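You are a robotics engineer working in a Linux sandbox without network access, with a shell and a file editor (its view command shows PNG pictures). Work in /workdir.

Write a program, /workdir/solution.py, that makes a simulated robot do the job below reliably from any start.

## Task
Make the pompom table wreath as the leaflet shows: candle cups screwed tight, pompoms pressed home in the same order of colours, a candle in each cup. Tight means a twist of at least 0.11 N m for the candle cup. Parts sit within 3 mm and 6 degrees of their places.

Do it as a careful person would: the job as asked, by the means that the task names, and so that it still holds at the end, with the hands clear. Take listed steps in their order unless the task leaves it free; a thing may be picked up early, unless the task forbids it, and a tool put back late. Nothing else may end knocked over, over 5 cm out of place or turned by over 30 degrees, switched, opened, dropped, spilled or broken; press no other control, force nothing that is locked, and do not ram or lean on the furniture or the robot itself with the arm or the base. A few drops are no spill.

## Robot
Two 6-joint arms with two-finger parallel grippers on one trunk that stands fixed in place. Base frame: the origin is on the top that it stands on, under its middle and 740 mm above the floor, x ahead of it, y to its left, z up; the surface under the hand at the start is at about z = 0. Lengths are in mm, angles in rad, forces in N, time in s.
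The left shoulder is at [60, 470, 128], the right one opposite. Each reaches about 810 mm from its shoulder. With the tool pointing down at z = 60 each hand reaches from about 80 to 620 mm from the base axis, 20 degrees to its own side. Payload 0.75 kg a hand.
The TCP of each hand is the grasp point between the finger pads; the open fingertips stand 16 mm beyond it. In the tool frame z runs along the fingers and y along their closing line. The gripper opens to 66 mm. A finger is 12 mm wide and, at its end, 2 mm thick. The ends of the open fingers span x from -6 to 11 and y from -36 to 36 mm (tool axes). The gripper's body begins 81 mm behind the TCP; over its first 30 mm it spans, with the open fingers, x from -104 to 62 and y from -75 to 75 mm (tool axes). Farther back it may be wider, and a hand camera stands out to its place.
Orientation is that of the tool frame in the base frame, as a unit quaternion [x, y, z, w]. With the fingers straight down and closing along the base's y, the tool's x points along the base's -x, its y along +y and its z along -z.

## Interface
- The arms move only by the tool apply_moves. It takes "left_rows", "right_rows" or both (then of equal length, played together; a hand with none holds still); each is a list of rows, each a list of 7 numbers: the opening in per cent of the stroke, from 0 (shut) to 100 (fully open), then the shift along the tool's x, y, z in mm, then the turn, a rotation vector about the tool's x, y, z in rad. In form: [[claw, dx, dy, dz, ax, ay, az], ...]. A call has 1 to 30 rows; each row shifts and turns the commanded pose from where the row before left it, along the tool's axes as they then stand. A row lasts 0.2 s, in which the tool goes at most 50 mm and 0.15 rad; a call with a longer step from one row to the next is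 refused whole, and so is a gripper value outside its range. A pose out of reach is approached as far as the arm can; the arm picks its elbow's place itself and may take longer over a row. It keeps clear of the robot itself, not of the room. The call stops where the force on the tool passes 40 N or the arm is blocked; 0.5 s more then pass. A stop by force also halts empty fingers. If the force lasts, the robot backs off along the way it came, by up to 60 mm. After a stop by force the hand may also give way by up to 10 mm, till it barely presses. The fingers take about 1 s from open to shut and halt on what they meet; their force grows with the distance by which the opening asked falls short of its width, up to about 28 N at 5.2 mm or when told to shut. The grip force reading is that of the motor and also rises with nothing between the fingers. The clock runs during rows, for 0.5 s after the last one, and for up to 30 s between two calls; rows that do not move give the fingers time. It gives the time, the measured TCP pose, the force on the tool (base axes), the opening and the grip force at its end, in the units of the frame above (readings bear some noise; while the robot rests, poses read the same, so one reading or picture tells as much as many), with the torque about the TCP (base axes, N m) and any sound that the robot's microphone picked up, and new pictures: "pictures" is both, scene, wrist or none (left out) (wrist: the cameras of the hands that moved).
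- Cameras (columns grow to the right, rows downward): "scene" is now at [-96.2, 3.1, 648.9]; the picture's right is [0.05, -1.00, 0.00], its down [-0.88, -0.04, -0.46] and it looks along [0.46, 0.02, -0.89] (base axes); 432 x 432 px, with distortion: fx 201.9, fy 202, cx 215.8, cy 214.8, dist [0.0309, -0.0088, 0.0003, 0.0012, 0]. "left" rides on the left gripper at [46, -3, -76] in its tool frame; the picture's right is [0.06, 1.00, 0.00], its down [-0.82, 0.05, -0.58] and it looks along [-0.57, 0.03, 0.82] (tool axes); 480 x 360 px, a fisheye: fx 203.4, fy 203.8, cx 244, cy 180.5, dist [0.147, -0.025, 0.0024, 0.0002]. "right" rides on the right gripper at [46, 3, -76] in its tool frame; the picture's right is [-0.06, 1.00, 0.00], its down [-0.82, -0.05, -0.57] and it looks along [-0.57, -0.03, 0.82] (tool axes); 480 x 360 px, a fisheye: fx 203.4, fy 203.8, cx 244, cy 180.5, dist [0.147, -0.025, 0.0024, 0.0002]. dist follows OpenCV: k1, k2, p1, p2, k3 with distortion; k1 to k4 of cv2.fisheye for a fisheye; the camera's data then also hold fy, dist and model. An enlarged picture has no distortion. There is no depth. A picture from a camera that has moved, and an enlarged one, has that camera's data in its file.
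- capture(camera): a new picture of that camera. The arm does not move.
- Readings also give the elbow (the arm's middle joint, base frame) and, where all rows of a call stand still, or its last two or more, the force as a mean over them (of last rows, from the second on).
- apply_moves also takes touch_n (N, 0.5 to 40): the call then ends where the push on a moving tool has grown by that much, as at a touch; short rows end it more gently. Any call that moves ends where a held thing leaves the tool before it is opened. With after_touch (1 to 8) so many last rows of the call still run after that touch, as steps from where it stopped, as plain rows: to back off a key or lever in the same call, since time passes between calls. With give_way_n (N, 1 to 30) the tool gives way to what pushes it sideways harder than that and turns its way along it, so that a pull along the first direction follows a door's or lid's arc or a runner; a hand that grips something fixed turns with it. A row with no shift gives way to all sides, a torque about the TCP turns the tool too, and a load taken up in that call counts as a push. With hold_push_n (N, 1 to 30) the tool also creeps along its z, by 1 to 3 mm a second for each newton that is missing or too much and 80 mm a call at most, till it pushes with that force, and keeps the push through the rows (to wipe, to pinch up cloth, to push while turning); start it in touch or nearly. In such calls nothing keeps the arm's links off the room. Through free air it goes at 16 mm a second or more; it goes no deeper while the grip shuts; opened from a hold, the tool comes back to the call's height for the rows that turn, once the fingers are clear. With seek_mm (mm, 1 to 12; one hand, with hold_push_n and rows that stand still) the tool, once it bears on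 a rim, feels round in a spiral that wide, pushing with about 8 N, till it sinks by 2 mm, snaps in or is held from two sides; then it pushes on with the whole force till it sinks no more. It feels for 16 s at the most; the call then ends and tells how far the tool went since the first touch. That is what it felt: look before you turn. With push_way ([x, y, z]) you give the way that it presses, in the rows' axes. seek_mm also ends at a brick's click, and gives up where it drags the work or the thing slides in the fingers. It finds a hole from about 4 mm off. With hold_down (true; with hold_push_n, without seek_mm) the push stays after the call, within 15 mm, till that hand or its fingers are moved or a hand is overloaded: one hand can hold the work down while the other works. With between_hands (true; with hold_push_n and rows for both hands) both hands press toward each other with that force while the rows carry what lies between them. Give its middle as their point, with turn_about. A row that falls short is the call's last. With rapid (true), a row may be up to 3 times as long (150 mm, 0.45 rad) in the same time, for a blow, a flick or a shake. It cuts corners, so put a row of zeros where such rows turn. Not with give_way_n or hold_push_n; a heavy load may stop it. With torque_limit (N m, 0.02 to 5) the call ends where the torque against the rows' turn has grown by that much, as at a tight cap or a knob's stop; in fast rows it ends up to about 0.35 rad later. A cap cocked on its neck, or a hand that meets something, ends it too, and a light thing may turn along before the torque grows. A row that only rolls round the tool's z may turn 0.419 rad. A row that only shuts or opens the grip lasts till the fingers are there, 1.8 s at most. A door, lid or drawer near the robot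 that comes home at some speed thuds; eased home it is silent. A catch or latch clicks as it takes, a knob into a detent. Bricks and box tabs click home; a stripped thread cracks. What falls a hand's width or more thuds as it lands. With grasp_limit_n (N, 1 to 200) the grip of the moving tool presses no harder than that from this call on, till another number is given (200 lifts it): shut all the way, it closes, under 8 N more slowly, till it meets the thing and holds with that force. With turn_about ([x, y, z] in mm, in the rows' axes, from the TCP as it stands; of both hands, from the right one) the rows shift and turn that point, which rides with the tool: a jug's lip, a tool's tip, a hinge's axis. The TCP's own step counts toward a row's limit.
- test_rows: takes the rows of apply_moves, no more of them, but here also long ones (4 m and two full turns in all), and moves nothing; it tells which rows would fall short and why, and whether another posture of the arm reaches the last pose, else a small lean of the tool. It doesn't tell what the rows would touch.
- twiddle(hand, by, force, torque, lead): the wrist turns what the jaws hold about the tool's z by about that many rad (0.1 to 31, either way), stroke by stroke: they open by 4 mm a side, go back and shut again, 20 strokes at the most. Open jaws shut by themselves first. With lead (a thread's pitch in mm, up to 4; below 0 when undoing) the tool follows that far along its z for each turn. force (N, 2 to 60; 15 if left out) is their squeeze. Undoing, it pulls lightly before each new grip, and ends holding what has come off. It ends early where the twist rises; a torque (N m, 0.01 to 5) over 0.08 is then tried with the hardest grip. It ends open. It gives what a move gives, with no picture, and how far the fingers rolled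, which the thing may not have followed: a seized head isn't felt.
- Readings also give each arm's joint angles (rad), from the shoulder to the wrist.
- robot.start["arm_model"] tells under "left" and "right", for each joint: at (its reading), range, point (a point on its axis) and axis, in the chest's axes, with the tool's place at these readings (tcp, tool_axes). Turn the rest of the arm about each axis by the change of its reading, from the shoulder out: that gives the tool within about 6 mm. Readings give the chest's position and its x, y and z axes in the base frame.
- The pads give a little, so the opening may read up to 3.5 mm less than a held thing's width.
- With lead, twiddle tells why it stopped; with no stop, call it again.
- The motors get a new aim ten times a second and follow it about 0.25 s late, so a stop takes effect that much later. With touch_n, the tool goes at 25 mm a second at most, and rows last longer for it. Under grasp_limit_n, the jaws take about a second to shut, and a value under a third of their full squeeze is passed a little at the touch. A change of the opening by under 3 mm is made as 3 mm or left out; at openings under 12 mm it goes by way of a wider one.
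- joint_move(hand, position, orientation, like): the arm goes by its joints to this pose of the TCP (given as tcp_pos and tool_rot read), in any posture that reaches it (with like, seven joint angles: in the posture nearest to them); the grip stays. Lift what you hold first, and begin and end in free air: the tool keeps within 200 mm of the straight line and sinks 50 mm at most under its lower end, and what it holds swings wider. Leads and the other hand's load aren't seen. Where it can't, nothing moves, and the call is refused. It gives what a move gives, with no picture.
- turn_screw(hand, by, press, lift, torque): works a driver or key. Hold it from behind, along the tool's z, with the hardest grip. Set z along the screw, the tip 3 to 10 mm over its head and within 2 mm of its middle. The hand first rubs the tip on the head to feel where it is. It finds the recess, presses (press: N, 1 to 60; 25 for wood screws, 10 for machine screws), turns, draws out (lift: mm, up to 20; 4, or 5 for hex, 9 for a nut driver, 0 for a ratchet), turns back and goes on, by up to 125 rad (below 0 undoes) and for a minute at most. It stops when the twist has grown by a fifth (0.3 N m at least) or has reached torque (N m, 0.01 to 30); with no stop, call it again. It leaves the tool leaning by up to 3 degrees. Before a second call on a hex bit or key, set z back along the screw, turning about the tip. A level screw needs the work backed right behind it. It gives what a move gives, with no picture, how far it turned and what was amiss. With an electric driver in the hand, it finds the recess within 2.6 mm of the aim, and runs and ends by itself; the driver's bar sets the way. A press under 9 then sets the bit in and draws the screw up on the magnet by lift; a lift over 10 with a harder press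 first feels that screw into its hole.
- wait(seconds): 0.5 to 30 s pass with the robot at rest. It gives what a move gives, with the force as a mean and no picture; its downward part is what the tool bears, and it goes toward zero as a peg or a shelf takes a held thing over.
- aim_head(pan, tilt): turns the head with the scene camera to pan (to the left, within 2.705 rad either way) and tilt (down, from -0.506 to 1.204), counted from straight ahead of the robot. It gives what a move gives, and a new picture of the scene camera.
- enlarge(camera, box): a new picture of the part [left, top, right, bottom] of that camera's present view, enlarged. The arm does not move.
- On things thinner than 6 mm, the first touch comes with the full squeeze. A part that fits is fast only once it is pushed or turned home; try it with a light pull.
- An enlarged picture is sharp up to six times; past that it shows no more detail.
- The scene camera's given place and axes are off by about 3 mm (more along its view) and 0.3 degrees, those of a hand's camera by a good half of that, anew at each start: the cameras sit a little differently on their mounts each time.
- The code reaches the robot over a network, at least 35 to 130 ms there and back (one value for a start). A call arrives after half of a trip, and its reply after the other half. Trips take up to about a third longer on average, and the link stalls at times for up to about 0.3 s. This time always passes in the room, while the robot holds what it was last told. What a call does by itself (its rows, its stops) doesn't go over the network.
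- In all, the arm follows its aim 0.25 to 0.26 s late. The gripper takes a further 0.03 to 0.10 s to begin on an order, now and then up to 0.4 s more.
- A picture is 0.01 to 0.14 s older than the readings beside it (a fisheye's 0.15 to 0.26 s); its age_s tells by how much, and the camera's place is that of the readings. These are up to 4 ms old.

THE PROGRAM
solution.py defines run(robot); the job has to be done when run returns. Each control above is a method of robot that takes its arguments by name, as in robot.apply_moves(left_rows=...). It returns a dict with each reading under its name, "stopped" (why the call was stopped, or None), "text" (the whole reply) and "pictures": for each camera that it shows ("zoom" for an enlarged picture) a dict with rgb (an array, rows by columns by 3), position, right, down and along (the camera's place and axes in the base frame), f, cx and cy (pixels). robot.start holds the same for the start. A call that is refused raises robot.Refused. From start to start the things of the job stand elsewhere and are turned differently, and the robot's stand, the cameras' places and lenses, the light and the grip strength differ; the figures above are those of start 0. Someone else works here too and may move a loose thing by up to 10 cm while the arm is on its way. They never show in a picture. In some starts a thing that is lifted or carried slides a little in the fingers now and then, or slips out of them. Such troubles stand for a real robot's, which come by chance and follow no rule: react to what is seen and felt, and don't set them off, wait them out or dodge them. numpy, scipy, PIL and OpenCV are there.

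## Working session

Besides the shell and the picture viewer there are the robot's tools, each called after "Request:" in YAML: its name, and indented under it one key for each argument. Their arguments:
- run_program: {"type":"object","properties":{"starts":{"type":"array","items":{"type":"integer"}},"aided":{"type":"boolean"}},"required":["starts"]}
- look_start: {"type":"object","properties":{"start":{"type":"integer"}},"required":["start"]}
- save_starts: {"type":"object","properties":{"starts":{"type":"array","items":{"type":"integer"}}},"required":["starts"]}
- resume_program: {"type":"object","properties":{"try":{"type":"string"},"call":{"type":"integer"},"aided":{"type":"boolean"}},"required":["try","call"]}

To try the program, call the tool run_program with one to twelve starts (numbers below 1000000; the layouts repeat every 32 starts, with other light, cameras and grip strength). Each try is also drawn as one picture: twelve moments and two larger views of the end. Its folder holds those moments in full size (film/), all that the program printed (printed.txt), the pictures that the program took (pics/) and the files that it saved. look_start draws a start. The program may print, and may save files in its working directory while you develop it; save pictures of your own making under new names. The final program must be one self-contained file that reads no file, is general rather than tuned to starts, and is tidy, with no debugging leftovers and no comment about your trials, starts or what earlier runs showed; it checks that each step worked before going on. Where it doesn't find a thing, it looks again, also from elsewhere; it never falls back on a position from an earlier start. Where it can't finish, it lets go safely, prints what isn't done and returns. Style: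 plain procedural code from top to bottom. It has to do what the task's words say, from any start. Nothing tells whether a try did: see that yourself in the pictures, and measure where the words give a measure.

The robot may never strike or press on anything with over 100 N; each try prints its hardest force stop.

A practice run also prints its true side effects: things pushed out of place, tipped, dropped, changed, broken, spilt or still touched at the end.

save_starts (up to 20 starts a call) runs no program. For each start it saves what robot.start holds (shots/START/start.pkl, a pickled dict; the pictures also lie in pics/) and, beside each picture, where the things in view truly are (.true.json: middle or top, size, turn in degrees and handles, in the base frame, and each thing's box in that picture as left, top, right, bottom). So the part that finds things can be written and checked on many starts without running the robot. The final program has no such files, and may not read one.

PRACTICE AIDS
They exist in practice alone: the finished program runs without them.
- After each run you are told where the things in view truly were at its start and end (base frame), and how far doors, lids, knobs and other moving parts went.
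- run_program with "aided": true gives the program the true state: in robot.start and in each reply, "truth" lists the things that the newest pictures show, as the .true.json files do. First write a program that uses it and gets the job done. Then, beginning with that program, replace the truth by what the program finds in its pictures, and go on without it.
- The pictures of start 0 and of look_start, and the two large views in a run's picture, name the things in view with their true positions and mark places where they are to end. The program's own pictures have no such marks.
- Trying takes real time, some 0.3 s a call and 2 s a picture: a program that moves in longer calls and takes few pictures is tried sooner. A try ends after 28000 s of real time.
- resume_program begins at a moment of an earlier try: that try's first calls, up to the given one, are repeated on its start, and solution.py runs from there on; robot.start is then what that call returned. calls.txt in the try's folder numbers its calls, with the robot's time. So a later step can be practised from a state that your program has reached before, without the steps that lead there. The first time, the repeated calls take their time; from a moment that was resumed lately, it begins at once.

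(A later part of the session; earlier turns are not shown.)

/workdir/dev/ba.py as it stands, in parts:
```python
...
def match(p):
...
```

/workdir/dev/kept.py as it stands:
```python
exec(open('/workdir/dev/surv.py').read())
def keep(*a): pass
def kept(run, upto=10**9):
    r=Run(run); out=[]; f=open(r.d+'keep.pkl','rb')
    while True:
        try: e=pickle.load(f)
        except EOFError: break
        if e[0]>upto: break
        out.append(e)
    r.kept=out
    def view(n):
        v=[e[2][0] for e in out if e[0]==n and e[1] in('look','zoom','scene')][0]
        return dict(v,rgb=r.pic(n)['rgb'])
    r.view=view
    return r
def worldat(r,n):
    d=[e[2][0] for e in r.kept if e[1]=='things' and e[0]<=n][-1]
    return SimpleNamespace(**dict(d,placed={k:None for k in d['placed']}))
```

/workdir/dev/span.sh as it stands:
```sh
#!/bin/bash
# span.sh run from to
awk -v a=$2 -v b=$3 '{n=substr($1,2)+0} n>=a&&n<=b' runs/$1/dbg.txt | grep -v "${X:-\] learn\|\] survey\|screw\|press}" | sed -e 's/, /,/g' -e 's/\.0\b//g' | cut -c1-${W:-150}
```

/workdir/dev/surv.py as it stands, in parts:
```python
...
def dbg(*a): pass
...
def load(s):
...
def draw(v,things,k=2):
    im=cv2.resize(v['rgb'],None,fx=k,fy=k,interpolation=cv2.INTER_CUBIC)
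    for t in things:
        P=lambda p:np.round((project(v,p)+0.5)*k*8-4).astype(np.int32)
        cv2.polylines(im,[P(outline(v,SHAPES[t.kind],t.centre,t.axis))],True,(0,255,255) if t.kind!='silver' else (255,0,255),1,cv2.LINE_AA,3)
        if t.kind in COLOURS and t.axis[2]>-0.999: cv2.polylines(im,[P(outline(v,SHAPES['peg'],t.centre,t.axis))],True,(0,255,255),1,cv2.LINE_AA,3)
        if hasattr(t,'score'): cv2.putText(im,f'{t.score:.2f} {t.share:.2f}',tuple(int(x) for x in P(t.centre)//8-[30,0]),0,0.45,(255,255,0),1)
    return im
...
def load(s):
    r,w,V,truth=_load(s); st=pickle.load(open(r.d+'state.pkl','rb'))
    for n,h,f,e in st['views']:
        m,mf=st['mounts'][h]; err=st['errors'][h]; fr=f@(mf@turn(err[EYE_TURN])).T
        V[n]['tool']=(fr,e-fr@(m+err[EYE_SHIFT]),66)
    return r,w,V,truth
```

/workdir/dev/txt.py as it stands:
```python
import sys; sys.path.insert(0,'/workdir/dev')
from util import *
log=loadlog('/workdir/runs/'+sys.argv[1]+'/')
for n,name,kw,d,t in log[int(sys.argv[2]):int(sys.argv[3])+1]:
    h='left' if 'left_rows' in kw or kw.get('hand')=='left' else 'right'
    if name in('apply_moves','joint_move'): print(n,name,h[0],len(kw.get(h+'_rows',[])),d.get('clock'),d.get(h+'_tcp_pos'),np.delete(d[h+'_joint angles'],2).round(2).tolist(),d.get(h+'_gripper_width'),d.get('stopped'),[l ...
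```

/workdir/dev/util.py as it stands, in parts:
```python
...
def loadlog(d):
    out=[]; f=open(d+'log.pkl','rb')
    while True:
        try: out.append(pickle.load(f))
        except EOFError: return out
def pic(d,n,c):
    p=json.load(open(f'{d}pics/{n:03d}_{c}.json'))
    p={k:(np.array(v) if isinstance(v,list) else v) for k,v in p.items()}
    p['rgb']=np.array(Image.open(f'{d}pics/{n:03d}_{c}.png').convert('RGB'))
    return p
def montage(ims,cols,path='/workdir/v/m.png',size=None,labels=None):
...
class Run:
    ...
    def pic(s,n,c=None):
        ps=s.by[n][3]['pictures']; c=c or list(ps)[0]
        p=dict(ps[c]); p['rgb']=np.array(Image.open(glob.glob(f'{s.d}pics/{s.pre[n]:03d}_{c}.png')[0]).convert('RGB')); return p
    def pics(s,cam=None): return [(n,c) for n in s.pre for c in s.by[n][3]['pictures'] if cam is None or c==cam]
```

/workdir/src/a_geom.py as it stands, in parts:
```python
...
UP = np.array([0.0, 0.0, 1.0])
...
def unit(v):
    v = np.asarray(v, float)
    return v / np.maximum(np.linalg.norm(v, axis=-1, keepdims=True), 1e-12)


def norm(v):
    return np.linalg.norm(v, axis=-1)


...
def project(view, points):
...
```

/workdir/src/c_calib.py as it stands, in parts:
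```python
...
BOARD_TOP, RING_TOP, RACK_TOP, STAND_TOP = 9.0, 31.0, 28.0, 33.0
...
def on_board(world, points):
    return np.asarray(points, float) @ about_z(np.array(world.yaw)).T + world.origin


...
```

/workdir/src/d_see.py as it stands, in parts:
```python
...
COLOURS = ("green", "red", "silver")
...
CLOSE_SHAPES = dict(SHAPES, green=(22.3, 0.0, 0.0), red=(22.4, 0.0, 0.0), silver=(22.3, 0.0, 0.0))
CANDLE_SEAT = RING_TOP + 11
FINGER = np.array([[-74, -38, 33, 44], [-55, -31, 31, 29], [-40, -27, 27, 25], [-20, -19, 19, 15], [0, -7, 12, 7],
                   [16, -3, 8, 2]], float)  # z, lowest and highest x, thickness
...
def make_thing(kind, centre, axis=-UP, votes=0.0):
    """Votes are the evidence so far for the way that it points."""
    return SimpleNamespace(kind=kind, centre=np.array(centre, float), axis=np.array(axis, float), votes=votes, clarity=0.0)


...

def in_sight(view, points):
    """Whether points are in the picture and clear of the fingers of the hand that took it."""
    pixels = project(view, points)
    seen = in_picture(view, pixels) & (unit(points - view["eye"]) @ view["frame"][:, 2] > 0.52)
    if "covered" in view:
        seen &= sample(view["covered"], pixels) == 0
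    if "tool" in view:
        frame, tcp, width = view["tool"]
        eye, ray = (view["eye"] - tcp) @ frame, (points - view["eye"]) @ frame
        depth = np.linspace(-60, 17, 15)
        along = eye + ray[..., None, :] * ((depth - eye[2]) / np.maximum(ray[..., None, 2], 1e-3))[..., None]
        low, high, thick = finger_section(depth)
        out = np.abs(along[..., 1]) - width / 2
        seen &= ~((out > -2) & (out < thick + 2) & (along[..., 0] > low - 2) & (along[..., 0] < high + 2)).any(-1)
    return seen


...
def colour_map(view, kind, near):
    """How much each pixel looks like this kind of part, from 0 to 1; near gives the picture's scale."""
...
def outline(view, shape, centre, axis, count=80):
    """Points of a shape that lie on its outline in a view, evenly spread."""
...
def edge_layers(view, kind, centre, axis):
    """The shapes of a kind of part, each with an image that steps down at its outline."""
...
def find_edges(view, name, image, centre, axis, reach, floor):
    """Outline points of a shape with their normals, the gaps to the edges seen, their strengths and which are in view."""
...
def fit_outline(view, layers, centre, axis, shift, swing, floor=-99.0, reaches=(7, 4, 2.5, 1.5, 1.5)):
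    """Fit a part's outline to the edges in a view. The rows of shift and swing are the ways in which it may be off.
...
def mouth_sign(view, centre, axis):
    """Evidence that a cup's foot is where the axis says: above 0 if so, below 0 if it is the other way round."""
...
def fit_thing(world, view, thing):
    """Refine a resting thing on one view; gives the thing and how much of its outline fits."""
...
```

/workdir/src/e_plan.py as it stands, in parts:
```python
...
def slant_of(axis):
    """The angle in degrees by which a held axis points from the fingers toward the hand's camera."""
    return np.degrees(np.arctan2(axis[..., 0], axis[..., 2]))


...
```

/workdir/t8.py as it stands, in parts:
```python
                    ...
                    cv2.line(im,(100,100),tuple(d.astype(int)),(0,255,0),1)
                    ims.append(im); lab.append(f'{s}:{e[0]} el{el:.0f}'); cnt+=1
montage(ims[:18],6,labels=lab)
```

```bash
cd /workdir && X='survey\|screw\|press\|feel' W=125 dev/span.sh 016_start5 118 146; python dev/txt.py 016_start5 124 146 | cut -c1-130; python - <<'E'
import sys; sys.path.insert(0,'/workdir/dev')
from util import *
log=loadlog('/workdir/runs/016_start5/')
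for n,name,kw,d,t in log[120:147]:
    print(n,[t['centre'][:2] for t in d.get('truth') or [] if 'pomp' in t['name'] and t['centre'][2]==46],end='; ')
E
```

```text
[118] refine 0.95 sil(-303.5,147.6,21.5 T145/129 c1.9) 
[122] grip 40.3 False 112 [-0.41,-0.23,-0.58]
[124] REST 1.898 sil(-253.1,183.9,22 T68/69 c0)
[129] PICK left sil(-253.1,183.9,22 T68/69 c1) 1.527 True 32 0
[132] learn left 3 3 0.128 0.259 pre 1.746 ring [376.71,14.56,-0.94]
[133] refine 1 sil(-261.8,187.1,21.5 T67/58 c1) 
[133] PICK left sil(-261.8,187.1,21.5 T67/58 c1) 1.465 True 40 0
[137] refine 0.988 sil(-262,186.8,21.3 T67/58 c1) 
[139] grip 40.3 True 40 [-0.13,-0.75,0.44]
[143] load silver 0.83 [2.83,-0,3.71] [4.33,0.36,-0.75]
[143]   axis 0.745 40 -0.199 38.082 -0.229
[143] DELIVER left silver 1 0.788
[146] TROUBLE the place for the silver part isn't where it was
124 apply_moves l 4 199.9 [88.0, 171.0, 85.0] [1.33, 0.28, 1.81, 0.22, 1.61, 0.38] 40.3 None []
125 apply_moves l 17 204.1 [127.7, 204.0, 85.1] [0.84, -0.28, 2.59, 1.03, 0.84, -1.87] 40.3 None []
126 apply_moves l 6 206.0 [126.4, 204.1, 31.6] [0.83, -0.07, 2.66, 1.29, 0.74, -2.24] 40.3 None []
127 apply_moves l 5 207.6 [126.0, 202.3, 25.8] [0.83, -0.04, 2.66, 1.35, 0.74, -2.3] 40.3 None []
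128 apply_moves l 1 208.7 [127.0, 204.0, 22.6] [0.83, -0.03, 2.66, 1.34, 0.73, -2.3] 54.5 None []
129 apply_moves l 6 210.6 [127.5, 206.7, 80.9] [0.83, -0.27, 2.6, 1.03, 0.84, -1.88] 54.5 None []
130 apply_moves l 25 218.6 [134.5, 200.1, 92.4] [1.45, 0.25, 1.86, -0.21, 1.65, -0.23] 57.4 None []
134 apply_moves l 18 225.7 [125.5, 204.2, 88.8] [1.56, 0.07, 2.06, -0.33, 1.4, -0.73] 57.4 None []
138 apply_moves l 6 230.0 [125.7, 202.2, 26.1] [1.56, 0.21, 2.13, -0.35, 1.2, -0.66] 57.4 None []
139 apply_moves l 1 231.6 [126.4, 202.2, 25.1] [1.56, 0.21, 2.13, -0.35, 1.2, -0.66] 40.3 None []
140 apply_moves l 5 233.2 [126.5, 204.5, 52.6] [1.56, 0.14, 2.1, -0.33, 1.28, -0.69] 40.3 None []
141 apply_moves l 4 234.7 [126.4, 206.6, 88.7] [1.56, 0.07, 2.06, -0.32, 1.4, -0.74] 40.3 None []
142 apply_moves l 24 240.6 [306.9, 15.4, 148.3] [1.24, 0.47, 1.24, -0.47, 1.32, 0.86] 40.3 None []
144 apply_moves l 7 243.0 [497.2, 60.1, 97.9] [0.95, 0.67, 1.16, -0.73, 1.03, 0.94] 40.3 None []
120 []; 121 []; 122 []; 123 []; 124 []; 125 []; 126 []; 127 []; 128 []; 129 []; 130 []; 131 []; 132 []; 133 []; 134 []; 135 []; 136 []; 137 []; 138 []; 139 []; 140 []; 141 []; 142 []; 143 []; 144 []; 145 []; 146 []; 
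```

```bash
cd /workdir && python - <<'E'
import sys; sys.path.insert(0,'/workdir/dev')
from util import *
r=Run('016_start5')
ims=[r.pic(n)['rgb'] for n in (132,136,143,146)]
ims+= [np.array(Image.open(r.d+'film/'+f).convert('RGB')) for f in ('05_179s.png','06_253s.png')]
montage(ims,3,size=(440,330),labels=[132,136,143,146,'179s','253s'])
E
```

```text
(no output)
```

View /workdir/v/m.png

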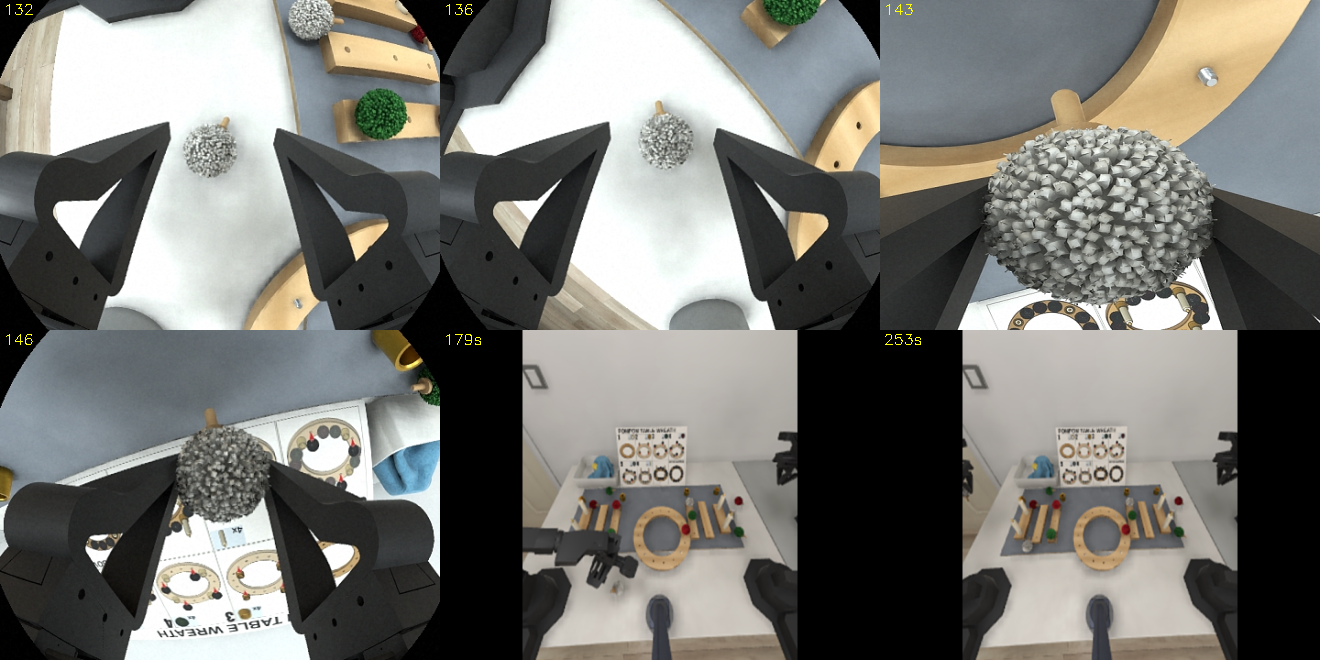

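```bash
cd /workdir && X='survey\|screw' W=125 dev/span.sh 016_start5 88 117; python dev/txt.py 016_start5 92 117 | cut -c1-130; python - <<'E'
import sys; sys.path.insert(0,'/workdir/dev')
from util import *
r=Run('016_start5')
ns=[n for n,c in r.pics() if 85<n<119 and c!='zoom'][-4:]
ims=[r.pic(n)['rgb'] for n in ns]
ims+= [np.array(Image.open(r.d+'film/'+f).convert('RGB')) for f in ('04_143s.png',)]
montage(ims,3,size=(440,330),labels=ns+['143s'])
E
```

```text
[91] load silver 0.881 [3.27,0,2.11] [4.53,0.19,-6.02]
[91]   axis 0.881 32 0 28.021 -0.025
[91] DELIVER left silver 1 0.264
[94] learn left 3 3 0.101 0.123 pre 2.552 ring [376.71,14.56,-0.94]
[94] mouth [-0.08,0.01,0] sil(107.6,41.3,90 c0)  [-0.88,0.09]
[98] feel [4.03,3.84,2.5] [1.4,0.3,8.2]
[99] feel [2.35,4.68,-2.81] [2.9,-0.2,7.7]
[100] feel [2.41,4.33,-4.36] [3.3,-1.7,8.9]
[101] feel [3.19,3.94,-4.39] [4.4,-2.3,6.5]
[105] load silver 0.777 [4.53,0.19,-6.02] [1.22,0.28,-5.88]
[105]   axis 0 28.021 -0.025 -7.733 0.013
[105] REST 4.667 sil(-253.1,183.9,29.3 T45/69 c0)
[110] PICK left sil(-253.1,183.9,29.3 T45/69 c1) 1.203 True 32 0
[113] learn left 1 1 0.083 0.083 pre 1.855 ring [376.71,14.56,-0.94]
[114] refine 1 sil(-303.5,147.1,21.3 T156/83 c1.9) 
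[114] PICK left sil(-303.5,147.1,21.3 T156/83 c1.9) 11.386 False 136 0
[117] learn left 1 1 0.06 0.06 pre 2.181 ring [376.71,14.56,-0.94]
92 apply_moves l 6 137.0 [499.2, 61.5, 88.0] [0.87, 0.7, 1.06, -0.44, 1.09, 0.9] 40.0 None []
95 apply_moves l 5 140.4 [500.5, 59.1, 73.0] [0.87, 0.72, 1.08, -0.44, 1.04, 0.92] 40.0 None []
96 apply_moves l 2 141.4 [500.2, 60.7, 72.4] [0.87, 0.72, 1.08, -0.44, 1.04, 0.92] 40.0 None []
97 apply_moves l 2 142.6 [500.4, 61.6, 72.0] [0.87, 0.72, 1.09, -0.45, 1.04, 0.92] 39.7 None []
98 apply_moves l 6 144.5 [504.0, 65.5, 69.1] [0.86, 0.72, 1.1, -0.45, 1.03, 0.93] 38.9 None []
99 apply_moves l 13 147.8 [502.8, 65.9, 63.8] [0.87, 0.73, 1.09, -0.45, 1.04, 0.93] 38.6 None []
100 apply_moves l 13 151.1 [502.8, 65.5, 62.2] [0.87, 0.73, 1.1, -0.45, 1.03, 0.93] 38.3 None []
101 apply_moves l 13 154.6 [503.5, 65.2, 62.2] [0.87, 0.73, 1.09, -0.45, 1.03, 0.93] 38.0 None []
102 apply_moves l 7 156.6 [499.8, 66.9, 78.2] [0.87, 0.72, 1.05, -0.44, 1.1, 0.9] 38.0 None []
103 apply_moves l 3 157.9 [496.1, 68.7, 91.1] [0.87, 0.71, 1.02, -0.42, 1.17, 0.87] 38.0 None []
104 apply_moves l 6 160.2 [372.8, 24.3, 129.9] [1.03, 0.66, 0.92, -0.21, 1.51, 0.94] 38.0 None []
106 apply_moves l 13 164.2 [139.7, 206.5, 89.4] [1.5, 0.23, 1.91, -0.31, 1.61, 2.73] 37.7 None []
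107 apply_moves l 5 166.0 [138.3, 207.8, 36.7] [1.5, 0.33, 1.97, -0.31, 1.46, 2.78] 37.7 None []
108 apply_moves l 5 167.7 [135.0, 204.9, 30.2] [1.51, 0.34, 1.97, -0.3, 1.44, 2.78] 37.4 None []
109 apply_moves l 1 168.8 [139.4, 208.3, 25.9] [1.5, 0.36, 1.98, -0.31, 1.43, 2.78] 51.3 None []
110 apply_moves l 5 170.5 [138.8, 210.2, 87.0] [1.5, 0.23, 1.92, -0.3, 1.61, 2.74] 51.3 None []
111 apply_moves l 26 179.1 [135.2, 202.5, 98.4] [1.41, -0.03, 2.08, -0.16, 1.31, -0.48] 57.4 None []
115 apply_moves l 17 186.7 [84.1, 166.1, 90.0] [1.49, 0.19, 1.86, 0.01, 1.49, 0.19] 57.4 None []
```

View /workdir/v/m.png

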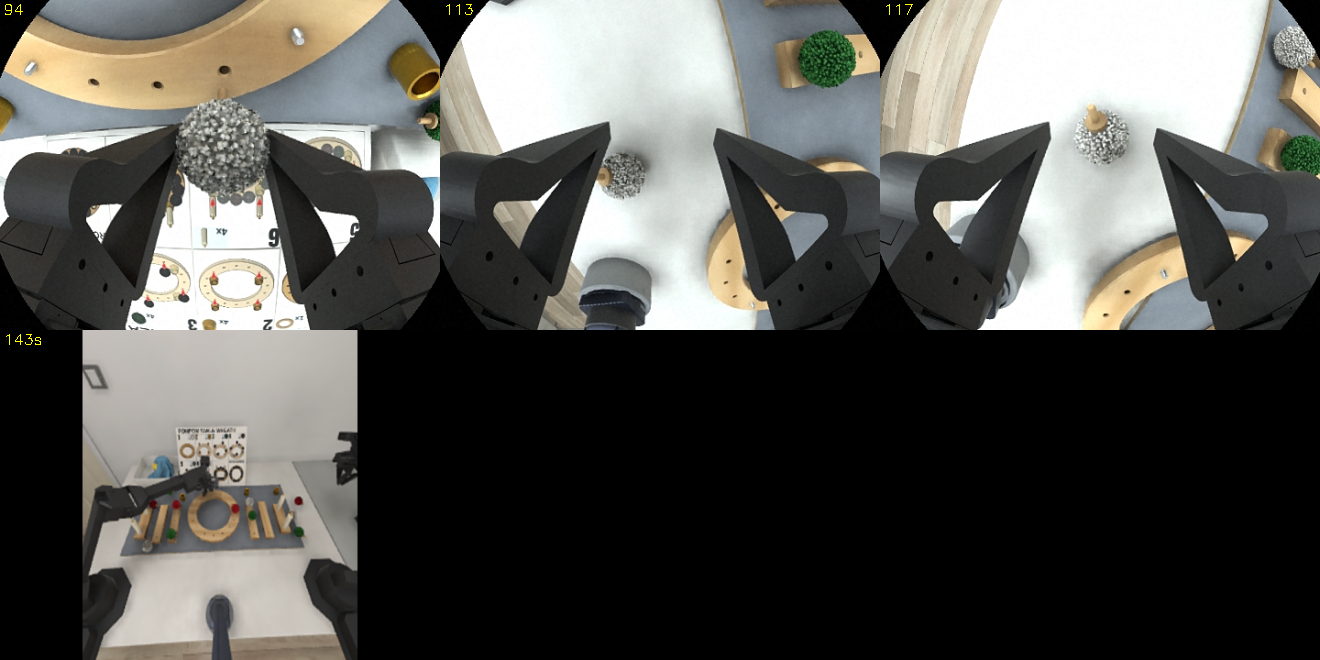

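```bash
cd /workdir && grep "ring match" runs/016_start11/dbg.txt | cut -c1-100 | awk '{print $1,$5,$6,$7}' | tr '\n' ';'; echo; cat dev/inhand.py | head -40; cat runs/016_start*/dbg.txt | grep "\] in " | awk '{gsub(/[\[\],]/,""); printf "%s ", $5}' | cut -c1-900
```

```text
[20] [387.68, 20.25, -0.0];[223] [386.09, 19.05, -0.02];[252] [386.17, 19.12, -0.02];[281] [386.12, 19.14, -0.02];[310] [386.07, 19.08, -0.02];[339] [386.03, 19.07, -0.02];[368] [386.12, 19.05, -0.02];[397] [386.09, 19.05, -0.02];[426] [386.15, 19.13, -0.02];[455] [386.1, 19.05, -0.02];[484] [386.1, 19.06, -0.02];[513] [386.09, 19.05, -0.02];[542] [386.01, 19.1, -0.02];[635] [350.41, -5.68, -0.25];[635] [349.63, -5.4, -0.25];
exec(open('/workdir/dev/kept.py').read())
import sys,re
run=sys.argv[1]; rows=[]
for d in sorted(glob.glob(f'/workdir/runs/{run}_start*')):
    r=kept(d); s=d.split('start')[-1]
    cy=max(t['centre'][1] for t in r.by[0][3]['truth'] if 'battery' in t['name'])-365
    w=worldat(r,10**9); txt=open(d+'/dbg.txt').read().splitlines()
    for k,e in enumerate(r.kept):
        if e[1]!='load': continue
        th,prior=e[2]; fr,tcp,_=r.kept[k-1][2][0]['tool']; eye=fr.T@(r.kept[k-1][2][0]['eye']-tcp)
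        c,a=fr.T@(th.centre-tcp),fr.T@th.axis
        nx=[x for x in r.kept[k+1:k+3] if x[1]=='look' and x[0]<e[0]+6]
        if not nx or len(nx[0][2][0]['holes'])<3: continue
        n=nx[0][0]; f2,t2,_=nx[0][2][0]['tool']
        name='pompom' if th.kind in COLOURS else th.kind
        tr=[t for t in r.by[n][3]['truth'] if name in t['name']]
        if not tr: continue
        P=lambda t:on_board(w,np.array(t['centre'])-[384,cy,0])
        t=min(tr,key=lambda t:norm(P(t)-t2))
        if norm(P(t)-t2)>30: continue
        T=np.radians(t['tilt']); az=np.radians(t['yaw']+90)
        ct=P(t)+(8*UP if name=='pompom' else 0)
        err=f2.T@(t2+f2@c-ct); sight=unit(c-eye)
        feel=[l for l in txt if re.match(r'\[(\d+)\] feel',l) and n<int(l[1:l.index(']')])<n+9]
        first=re.findall(r'-?[\d.]+',feel[0])[1:4] if feel else ''
        rows.append((th.kind,s,n,slant_of(a),a[1],err@sight,err@np.cross([0,1,0],sight),err[1],t['tilt'],len(feel),first, norm(c-eye)))
import collections
seen=set()
for kind in STEPS:
    R=[x for x in rows if x[0]==kind]
    if not R: continue
    print(kind,len(R),'along sight',np.mean([x[5] for x in R]).round(2),np.std([x[5] for x in R]).round(2),'across',np.mean([x[6] for x in R]).round(2),np.std([x[6] for x in R]).round(2),'y',np.mean([x[7] for x in R]).round(2),np.std([x[7] for x in R]).round(2))
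    print('  ',' '.join(f'{x[1]}:{x[2]}(s{x[3]:.0f} e{x[5]:.1f} T{x[8]} f{x[9]})' for x in R if x[9]))
-7.03 -6.58 -6.5 -8.67 -7.71 -12.14 -12.29 -12.43 -13.32 -12.66 -7.66 -10.0 -12.76 -8.12 -11.64 -7.24 -7.42 -6.41 -7.21 -12.82 -13.6 -13.26 -13.38 -13.32 -13.23 -12.75 -11.26 -8.13 -10.8 -11.56 -13.51 -13.15 -12.55 -12.68 -11.49 -11.14 -12.8 -7.18 -12.89 -11.85 -13.21 -12.04 -11.7 -6.76 -6.67 -6.51 -6.82 -13.1 -13.22 -13.36 -13.15 -13.18 -11.78 -6.44 -6.69 -7.28 -6.1 -12.71 -13.55 -12.42 -11.8 -12.64 -8.32 -13.09 -12.85 -7.8 -9.52 -8.26 -9.2 -10.81 -6.79 -7.82 -6.88 -12.53 -11.93 -8.07 -8.13 -13.08 -7.53 -10.68 -10.68 -12.76 -8.51 -13.32 -11.99 -9.62 
```

```bash
cd /workdir && X='survey\|screw\|learn\|refine\|PICK' W=110 dev/span.sh 016_start11 543 635 | tail -32
```

```text
[551] REST 0.795 red(-262.5,-220.4,22 T68/-104 c0)
[567] grip 39.8 False -96 [-0.36,0.05,-0.21]
[569] REST 2.449 sil(-262.4,-320.4,22 T68/-180 c0)
[582] grip 40 True 40 [0.33,-0.49,-0.28]
[586] load silver 0.97 [2.78,0,2.9] [3.76,0.3,1.4]
[586]   axis 0.97 40 0 33.892 -0.037
[586] DELIVER right silver 13 0.292
[589] mouth [-0.01,-0.03,0] sil(41.6,-109.9,91.7 c0)  [-0.21,-0.8]
[593] feel [0.85,-0.41,-4.28] [3.9,1.6,4.3]
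[594] feel [-1.33,-1.63,-4.49] [1.6,-1.2,6.4]
[595] feel [-0.94,-1.66,-4.04] [-2.1,-2.9,9]
[596] feel [-0.92,-1.28,-3.64] [-2.4,-2.8,9.4]
[600] load silver 0.964 [3.76,0.3,1.4] [5.65,0.33,5.27]
[600]   axis 0.151 33.892 -0.037 56.908 0.637
[600] REST 0.494 sil(-262.4,-320.4,22 T68/-111 c0)
[613] grip 40.3 True 32 [0.4,-0.45,-1.61]
[617] load silver 0.922 [2.93,0,1.33] [3.17,-0.11,0.46]
[617]   axis 0.922 32 0 48.812 0.013
[617] DELIVER right silver 13 1.95
[620] TROUBLE the place for the silver part isn't where it was
[635] ring match 10.228 [350.41,-5.68,-0.25] [386.04,19.19,-0.02]
[635] ring match 10.94 [349.63,-5.4,-0.25] [350.41,-5.68,-0.25]
```

```bash
cd /workdir && cp -r src src_old3 && python - <<'E'
import re
p='src/d_see.py'; s=open(p).read()
s=s.replace("""        seen &= ~((out > -2) & (out < thick + 2) & (along[..., 0] > low - 2) & (along[..., 0] < high + 2)).any(-1)
""","""        seen &= ~((out > -2) & (out < thick + 2) & (along[..., 0] > low - 2) & (along[..., 0] < high + 2)
                  & (depth < eye[2] + ray[..., None, 2] - margin)).any(-1)
""").replace("def in_sight(view, points):","def in_sight(view, points, margin=MARGIN):") if 0 else s
open(p,'w').write(s)
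E
cat > dev/loads.py <<'E'
# collect in-hand views with truth into loads.pkl
exec(open('/workdir/dev/kept.py').read())
import sys,re
rows=[]
for d in [d for run in sys.argv[1:] for d in sorted(glob.glob(f'/workdir/runs/{run}_start*'))]:
    r=kept(d); s=d.split('/')[-1].replace('_start',':')
    T0=r.by[0][3].get('truth')
    w=worldat(r,10**9); txt=open(d+'/dbg.txt').read().splitlines()
    for k,e in enumerate(r.kept):
        if e[1]!='load': continue
        th,prior=e[2]; view=r.view(e[0]); ct=None
        nx=[x for x in r.kept[k+1:k+3] if x[1]=='look' and x[0]<e[0]+6]
        if T0 and nx and len(nx[0][2][0]['holes'])>=3:
            cy=max(t['centre'][1] for t in T0 if 'battery' in t['name'])-365
            n=nx[0][0]; f2,t2,_=nx[0][2][0]['tool']
            name='pompom' if th.kind in COLOURS else 'battery' if th.kind=='candle' else th.kind
            P=lambda t:on_board(w,np.array(t['centre'])-[384,cy,0])
            tr=[t for t in r.by[n][3]['truth'] if name in t['name'] and norm(P(t)-t2)<30]
            if tr and th.kind!='silver': ct=f2.T@(P(tr[0])+(8*UP if name=='pompom' else 0)-t2)
        feel=[l for l in txt if re.match(r'\[(\d+)\] feel',l) and e[0]<int(l[1:l.index(']')])<e[0]+12]
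        rows.append(dict(name=f'{s}:{e[0]}',view=view,old=th,prior=prior,true=ct,feel=[[float(x) for x in re.findall(r'-?[\d.]+',l)[1:4]] for l in feel]))
pickle.dump(rows,open('/workdir/loads.pkl','wb')); print(len(rows),sum(r['true'] is not None for r in rows))
E
python dev/loads.py 016 | tail -1; head -c 600 dev/surv.py; grep -n "def draw" -A12 dev/surv.py | cut -c1-160
```

```text
203 96
import sys; sys.path.insert(0,'/workdir/dev')
from util import *
import glob
def dbg(*a): pass
for f in sorted(glob.glob('/workdir/src/*.py')): exec(compile(open(f).read(), f, 'exec'))
S=[3,8,17,20,27,41,118,152,190,224]
def load(s):
    r=Run(f'013_start{s}'); st=pickle.load(open(r.d+'state.pkl','rb'))
    world=SimpleNamespace(origin=st['origin'],yaw=st['yaw'],ring=st['ring'],scene_error=st['scene_error'])
    world.scene=scene_view(world,r.pic(5))
    V={n:scene_view(world,r.pic(n)) for n in (6,7,8,21,22,23,24,25)}
    for n,h,f,e in st['views']: V[n]=dict(r.pic(n),frame=f,eye=e)
    cy=r.b29:def draw(v,things,k=2):
30-    im=cv2.resize(v['rgb'],None,fx=k,fy=k,interpolation=cv2.INTER_CUBIC)
31-    for t in things:
32-        P=lambda p:np.round((project(v,p)+0.5)*k*8-4).astype(np.int32)
33-        cv2.polylines(im,[P(outline(v,SHAPES[t.kind],t.centre,t.axis))],True,(0,255,255) if t.kind!='silver' else (255,0,255),1,cv2.LINE_AA,3)
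34-        if t.kind in COLOURS and t.axis[2]>-0.999: cv2.polylines(im,[P(outline(v,SHAPES['peg'],t.centre,t.axis))],True,(0,255,255),1,cv2.LINE_AA,3)
35-        if hasattr(t,'score'): cv2.putText(im,f'{t.score:.2f} {t.share:.2f}',tuple(int(x) for x in P(t.centre)//8-[30,0]),0,0.45,(255,255,0),1)
36-    return im
37-_load=load
38-def load(s):
39-    r,w,V,truth=_load(s); st=pickle.load(open(r.d+'state.pkl','rb'))
40-    for n,h,f,e in st['views']:
41-        m,mf=st['mounts'][h]; err=st['errors'][h]; fr=f@(mf@turn(err[EYE_TURN])).T
```

```bash
cd /workdir && python - <<'E'
p='src/d_see.py'; s=open(p).read()
old="""        seen &= ~((out > -2) & (out < thick + 2) & (along[..., 0] > low - 2) & (along[..., 0] < high + 2)).any(-1)
"""
new="""        seen &= ~((out > -2) & (out < thick + 2) & (along[..., 0] > low - 2) & (along[..., 0] < high + 2)
                  & (depth < eye[2] + ray[..., None, 2] - AHEAD)).any(-1)
"""
assert old in s
s=s.replace(old,new).replace("CANDLE_SEAT = RING_TOP + 11","CANDLE_SEAT = RING_TOP + 11\nAHEAD = 6")
open(p,'w').write(s)
E
cat > t7.py <<'E'
exec(open('/workdir/dev/kept.py').read())
import sys
rows=pickle.load(open('loads.pkl','rb'))
def fit(r):
    view,thing=r['view'],r['prior']; frame,tcp,_=view['tool']
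    layers = edge_layers(view, thing.kind, thing.centre, thing.axis)
    swing = [] if thing.kind in COLOURS else 0.15 * frame[:, 1]
    return fit_outline(view, layers, thing.centre, thing.axis, np.diag([5, 1, 5]) @ frame.T, swing, reaches=(9, 6, 4, 2.5, 1.5, 1.5))
CLOSE_SHAPES.update(green=(21.95,0,0),red=(22.0,0,0),silver=(22.5,0,0))
for AHEAD in (-99,0,8,16):
    print('AHEAD',AHEAD)
    for kind in ('cup',)+COLOURS:
        E=[];D=[];SL=[]
        for r in rows:
            if r['old'].kind!=kind: continue
            fr,tcp,_=r['view']['tool']; c,a,sh=fit(r); sight=unit(c-r['view']['eye'])
            D.append((c-r['prior'].centre)@sight); SL.append(slant_of(fr.T@a))
            if r['true'] is not None and (kind!='cup' or 1): E.append((fr.T@(c-tcp)-r['true'])@(fr.T@sight))
        f=lambda x:f'{np.median(x):.2f} mad {1.48*np.median(np.abs(x-np.median(x))):.2f} sd {np.std(x):.2f}' if len(x) else ''
        print('  ',kind,len(D),'vs prior',f(np.array(D)),'| vs truth',f(np.array(E)), ('slant '+f(np.array(SL))) if kind=='cup' else '')
E
python t7.py
```

```text
AHEAD -99
   cup 24 vs prior -1.49 mad 2.12 sd 3.90 | vs truth 0.48 mad 0.46 sd 0.52 slant -1.73 mad 1.27 sd 7.52
   green 50 vs prior -1.54 mad 1.21 sd 1.21 | vs truth -0.48 mad 0.52 sd 0.61 
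   red 98 vs prior -1.72 mad 0.19 sd 0.80 | vs truth -0.43 mad 0.35 sd 0.47 
   silver 31 vs prior -1.71 mad 2.11 sd 2.13 | vs truth  
AHEAD 0
   cup 24 vs prior -0.64 mad 1.90 sd 1.66 | vs truth 0.36 mad 0.51 sd 0.51 slant -1.60 mad 0.81 sd 0.65
   green 50 vs prior -1.50 mad 1.21 sd 1.21 | vs truth -0.50 mad 0.57 sd 0.62 
   red 98 vs prior -1.74 mad 0.26 sd 0.79 | vs truth -0.43 mad 0.34 sd 0.44 
   silver 31 vs prior -1.62 mad 2.06 sd 2.11 | vs truth  
AHEAD 8
   cup 24 vs prior -0.96 mad 1.68 sd 1.64 | vs truth 0.14 mad 0.66 sd 0.50 slant -1.52 mad 0.72 sd 0.64
   green 50 vs prior -1.56 mad 1.17 sd 1.20 | vs truth -0.56 mad 0.59 sd 0.60 
   red 98 vs prior -1.83 mad 0.30 sd 0.79 | vs truth -0.44 mad 0.31 sd 0.44 
   silver 31 vs prior -1.28 mad 1.99 sd 2.00 | vs truth  
AHEAD 16
   cup 24 vs prior -1.30 mad 1.75 sd 1.61 | vs truth -0.34 mad 0.41 sd 0.45 slant -1.55 mad 0.74 sd 0.64
   green 50 vs prior -2.01 mad 1.14 sd 1.18 | vs truth -0.82 mad 0.65 sd 0.63 
   red 98 vs prior -2.19 mad 0.29 sd 0.80 | vs truth -0.88 mad 0.34 sd 0.45 
   silver 31 vs prior -0.98 mad 1.76 sd 1.96 | vs truth  
```

```bash
cd /workdir && cat > t8.py <<'E'
exec(open('/workdir/t7.py').read().split('for AHEAD')[0])
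AHEAD=0
out=[]
for r in rows:
    if r['old'].kind!='silver': continue
    fr,tcp,_=r['view']['tool']; c,a,sh=fit(r); sight=unit(c-r['view']['eye'])
    out.append(((c-r['prior'].centre)@sight,(c-r['old'].centre)@sight,sh,r,c))
out.sort(key=lambda x:x[0])
print(' '.join(f"{x[3]['name'][4:]}({x[0]:.1f},{x[1]:.1f},z{x[3]['feel'][0][2] if x[3]['feel'] else ''})" for x in out))
ims=[];lab=[]
for d,_,sh,r,c in out[:3]+out[-1:]:
    v=r['view']; im=np.ascontiguousarray(v['rgb']).copy(); m=np.dstack([colour_map(v,'silver',c)*255]*3).astype(np.uint8)
    for I in (im,m):
        cv2.polylines(I,[np.round(project(v,outline(v,CLOSE_SHAPES['silver'],c,UP))).astype(np.int32)],True,(255,0,255),1)
        cv2.polylines(I,[np.round(project(v,outline(v,CLOSE_SHAPES['silver'],r['prior'].centre,UP))).astype(np.int32)],True,(0,255,0),1)
    ims+=[im,m]; lab+=[r['name'],'']
montage(ims,4,size=(360,360),labels=lab)
E
python t8.py
```

```text
5:91(-7.0,0.6,z2.5) 5:172(-5.1,0.4,z1.88) 14:183(-4.5,0.6,z-5.4) 4:75(-3.9,1.0,z) 5:143(-3.7,0.9,z) 5:269(-3.6,0.7,z-3.58) 5:302(-3.5,0.9,z0.44) 4:498(-3.2,0.9,z2.64) 4:631(-2.9,0.7,z2.07) 10:533(-2.7,0.6,z-2.45) 14:91(-2.7,0.8,z-5.27) 16:117(-2.4,0.7,z-6.83) 9:62(-2.4,0.7,z-5.45) 10:118(-2.2,0.7,z-4.9) 11:646(-1.8,0.7,z-5.77) 16:443(-1.6,0.8,z-7.64) 9:557(-1.4,0.8,z1.64) 16:307(-1.2,0.4,z-4.87) 9:142(-1.1,0.9,z1.23) 11:586(-1.1,0.7,z-4.28) 14:596(-1.0,0.6,z-0.41) 11:136(-0.9,0.8,z-5.2) 7:171(-0.4,0.9,z-4.05) 4:94(-0.2,0.6,z-5.17) 16:406(-0.2,0.8,z) 11:617(-0.2,0.7,z) 7:256(0.1,0.7,z-2.5) 5:283(0.1,0.5,z) 10:546(0.8,0.6,z0.7) 5:105(2.7,0.8,z) 11:600(3.3,0.7,z)
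```

View /workdir/v/m.png

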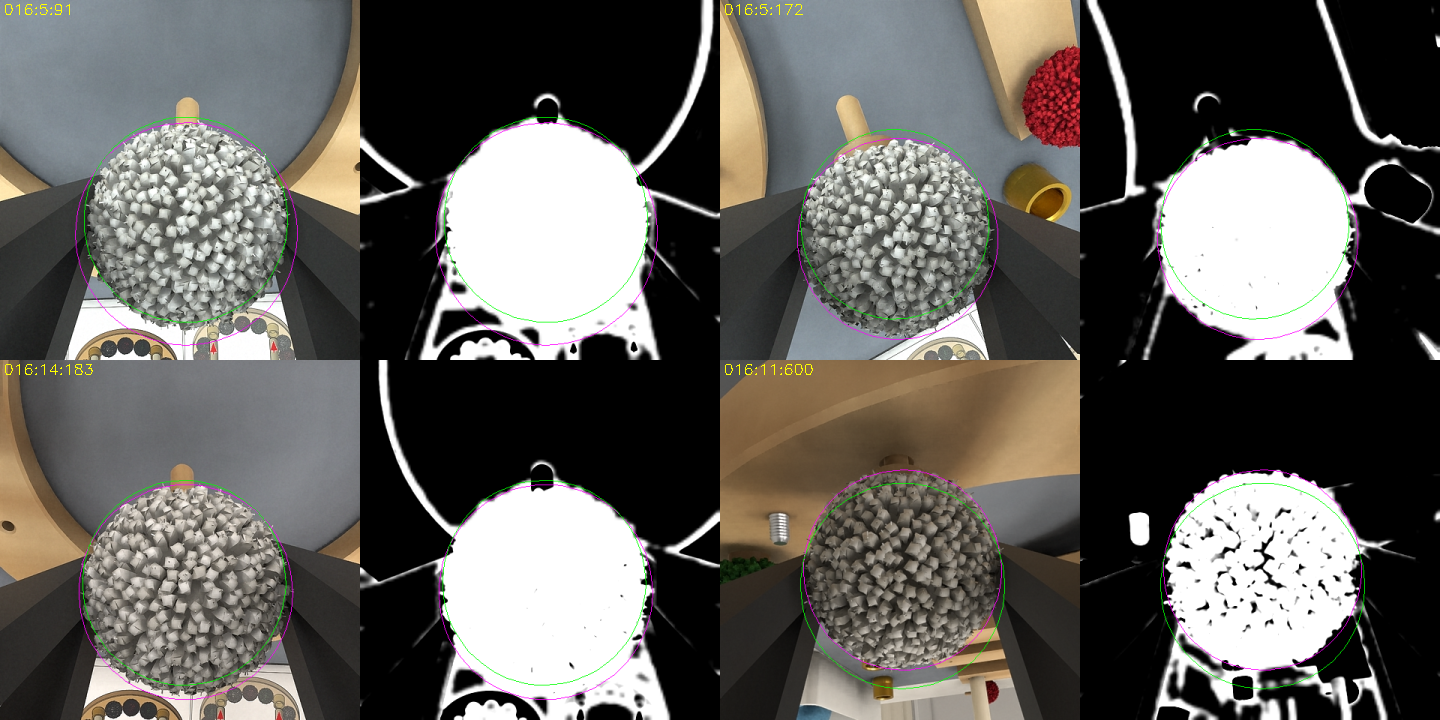

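```bash
cd /workdir && cat > t8.py <<'E'
exec(open('/workdir/t7.py').read().split('for AHEAD')[0])
AHEAD=0
for r in rows:
    if r['old'].kind in COLOURS and r['feel'] and r['feel'][0][2]>-3.6:
        fr,tcp,_=r['view']['tool']; c,a,sh=fit(r); sight=unit(c-r['view']['eye'])
        e=(fr.T@(r['old'].centre-tcp)-r['true'])@(fr.T@sight) if r['true'] is not None else np.nan
        print(r['old'].kind[:3],r['name'][4:],f"e{e:.1f} new-old{(c-r['old'].centre)@sight:.1f} s{slant_of(fr.T@r['old'].axis):.0f}",' '.join(f"({x:.0f},{y:.0f},{z:.1f})" for x,y,z in r['feel']))
E
python t8.py | sort | cut -c1-120
```

```text
gre 0:502 e0.6 new-old-1.4 s30 (0,-2,0.6) (1,0,-0.1) (2,-0,-0.7) (1,1,-1.9)
gre 0:516 enan new-old-1.5 s48 (-1,-2,1.2) (-1,-2,0.9) (-1,-2,0.8) (1,-1,0.1)
gre 10:142 enan new-old-1.4 s46 (0,0,-0.5) (-2,-3,-10.3)
gre 10:576 e1.7 new-old-1.3 s30 (0,-1,-0.6) (-0,0,-6.4)
gre 11:178 e0.5 new-old-1.6 s30 (1,0,-1.5) (-1,-2,-7.5)
gre 11:63 e0.6 new-old-1.5 s30 (-0,1,-1.9) (-1,-0,-5.6)
gre 11:674 e0.7 new-old-1.4 s31 (-0,-1,0.5) (1,0,-1.8) (-2,2,-8.1)
gre 14:117 e0.4 new-old-1.5 s22 (1,0,0.2) (0,-1,-3.6) (-0,-2,-4.5) (-1,-3,-5.0)
gre 14:209 enan new-old-1.5 s30 (0,1,-1.7) (-1,-1,-10.0)
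gre 16:164 e1.2 new-old-1.4 s32 (0,0,-0.5) (-0,-1,-6.5)
gre 16:332 e1.3 new-old-1.4 s31 (1,0,-1.6) (-1,-1,-5.6)
gre 3:366 e0.2 new-old-1.4 s31 (1,1,0.3) (1,1,0.3) (2,-0,-0.5) (2,-1,-1.1)
gre 4:119 e0.9 new-old-1.4 s31 (0,0,-0.9) (-1,-1,-5.9)
gre 7:285 e1.0 new-old-1.3 s27 (1,-0,-0.3) (-2,1,-6.0)
gre 9:170 e0.2 new-old-1.4 s23 (1,1,-1.9) (-1,0,-4.2) (-2,-0,-4.4) (-3,-0,-4.8)
gre 9:584 e2.6 new-old-1.5 s47 (1,4,0.6) (-0,2,0.2) (1,1,0.2) (2,1,-0.2)
gre 9:87 e1.2 new-old-1.4 s23 (1,-1,-1.6) (-0,0,-4.1) (-0,2,-5.5)
red 10:92 e1.4 new-old-1.7 s30 (1,-0,-0.5) (-0,2,-6.2)
red 11:92 e1.5 new-old-1.6 s30 (1,-1,-1.1) (-0,2,-6.5)
red 12:430 e0.5 new-old-1.4 s29 (1,2,-0.3) (-0,1,-8.5)
red 12:461 e1.2 new-old-1.5 s30 (0,-1,0.1) (1,-1,-0.2) (2,1,-0.9) (4,2,-2.5)
red 14:147 e1.7 new-old-1.8 s44 (0,1,-0.6) (-1,0,-6.2)
red 14:63 e1.6 new-old-1.5 s44 (1,0,-0.2) (0,-2,-5.8)
red 16:192 e1.1 new-old-1.7 s32 (-0,-2,0.5) (3,1,-0.8) (2,2,-1.8) (1,0,-3.8)
red 16:221 e0.5 new-old-1.6 s27 (1,-2,0.1) (2,2,-1.6) (2,2,-2.9) (0,0,-4.9)
red 16:278 e1.6 new-old-1.6 s34 (1,-2,0.5) (0,1,-6.4)
red 4:573 e1.3 new-old-1.7 s29 (3,3,0.5) (-0,-1,-6.6)
red 5:63 enan new-old-1.7 s31 (0,1,-1.4) (-1,0,-1.8) (-4,-0,-7.0)
red 7:131 e1.3 new-old-1.7 s46 (1,1,0.3) (-1,-1,0.4) (-1,-1,0.4) (-1,-2,0.3)
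red 7:90 e3.4 new-old-1.7 s31 (1,-0,-0.6) (0,-2,-1.3) (1,-1,-2.4) (3,0,-4.6)
sil 10:533 enan new-old0.6 s53 (1,2,-2.5) (1,-0,-2.4) (2,-0,-2.5) (3,-1,-2.6)
sil 10:546 enan new-old0.6 s53 (2,1,0.7) (0,-0,-10.0)
sil 14:596 enan new-old0.6 s49 (1,-0,-0.4) (1,0,-7.5)
sil 4:498 enan new-old0.9 s28 (2,0,2.6) (-1,2,-7.7)
sil 4:631 enan new-old0.7 s31 (0,-3,2.1) (-0,0,-4.2) (-3,1,-5.6)
sil 5:172 enan new-old0.4 s42 (1,-1,1.9) (-1,1,-6.8)
sil 5:269 enan new-old0.7 s24 (0,1,-3.6) (-0,1,-2.8) (-1,1,-3.9) (-1,1,-3.7)
sil 5:302 enan new-old0.9 s34 (1,-1,0.4) (-1,1,-3.7) (-1,1,-4.7)
sil 5:91 enan new-old0.6 s28 (4,4,2.5) (2,5,-2.8) (2,4,-4.4) (3,4,-4.4)
sil 7:256 enan new-old0.7 s38 (-1,0,-2.5) (-2,-2,-7.0)
sil 9:142 enan new-old0.9 s27 (2,1,1.2) (0,-2,-6.7)
sil 9:557 enan new-old0.8 s47 (1,3,1.6) (-1,0,-5.3)
```

```bash
cd /workdir && cat > t9.py <<'E'
exec(open('/workdir/dev/kept.py').read())
import re
AHEAD=0
def band_sign(view, centre, axis):
    points, normals, gaps, strength, _ = find_edges(view, *edge_layers(view, "cup", centre, axis)[0], centre, axis, 2.0, -99)
    along = (points - centre) @ axis
    sides = strength * (np.abs(normals @ axis) < 0.3) * (np.abs(np.abs(along) - 9) < 3.5)
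    flanks = np.sign(normals @ np.cross(axis, centre - view["eye"]))
    swell = 0.0
    for flank in (-1, 1):
        foot, mouth = [sides * (flanks == flank) * (along * way > 0) for way in (1, -1)]
        if min(foot.sum(), mouth.sum()) < 1: return np.nan
        swell += foot @ gaps / foot.sum() - mouth @ gaps / mouth.sum()
    return swell
ims=[];lab=[]
for run in ('016_start0','016_start27','014_start0','012_start0'):
    try: r=kept(run)
    except Exception as e: continue
    w=worldat(r,10**9)
    for l in open(r.d+'dbg.txt'):
        m=re.match(r'\[(\d+)\] refine \S+ cup\(([-\d.]+),([-\d.]+),([-\d.]+) T(9\d|8\d)/(-?\d+).*TRUE.* T(\d+)/(-?\d+)',l)
        if not m: continue
        n,x,y,z,T,az,Tt,azt=map(float,m.groups()); v=r.view(int(n)); out=[]
        for a in (azt+180,azt+90):
            th=make_thing('cup',on_board(w,[x,y,z]),[np.cos(np.radians(a)),np.sin(np.radians(a)),0])
            f,sh=fit_thing(w,v,th); out.append((f,sh))
        f=out[0][0]
        print(run[4:],int(n),f'share {out[0][1]:.2f}/{out[1][1]:.2f} band {band_sign(v,f.centre,f.axis):.2f} mouth {mouth_sign(v,f.centre,f.axis):.2f} facing {unit(v["eye"]-f.centre)@-f.axis:.2f}')
        ims.append(draw(v,[f],1)[100:380,100:380]); lab.append(int(n))
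montage(ims[:18],6,size=(220,220),labels=lab)
E
python t9.py | cut -c1-120 | head -30
```

```text
start0 129 share 1.00/0.65 band 1.25 mouth -0.00 facing 0.06
start0 133 share 1.00/0.56 band 0.55 mouth -0.00 facing 0.07
start0 138 share 1.00/0.59 band 1.21 mouth 0.83 facing 0.45
start0 142 share 0.98/0.82 band 1.10 mouth -0.00 facing 0.14
start0 157 share 1.00/0.73 band 1.11 mouth 0.00 facing -0.01
start0 173 share 0.74/0.71 band -1.66 mouth -0.28 facing 0.28
start0 177 share 0.99/0.72 band -1.24 mouth 0.00 facing -0.02
start0 193 share 0.95/0.53 band 1.09 mouth 0.21 facing 0.28
start0 208 share 1.00/0.66 band 1.19 mouth 0.00 facing -0.05
start0 212 share 1.00/0.68 band 1.19 mouth -0.00 facing 0.00
start0 216 share 1.00/0.65 band 1.38 mouth 0.00 facing -0.06
start0 220 share 1.00/0.56 band 1.28 mouth 0.00 facing -0.00
start27 199 share 0.81/0.59 band -2.22 mouth -1.00 facing 0.57
start27 203 share 0.78/0.52 band -1.83 mouth -0.91 facing 0.77
start27 207 share 0.82/0.58 band -2.14 mouth -1.00 facing 0.64
start27 222 share 1.00/0.86 band -1.16 mouth -0.00 facing 0.02
start27 226 share 1.00/0.68 band -0.99 mouth -0.00 facing 0.02
start27 243 share 0.98/0.60 band 0.78 mouth 0.24 facing 0.29
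start27 247 share 0.90/0.85 band 1.19 mouth 0.00 facing -0.19
```

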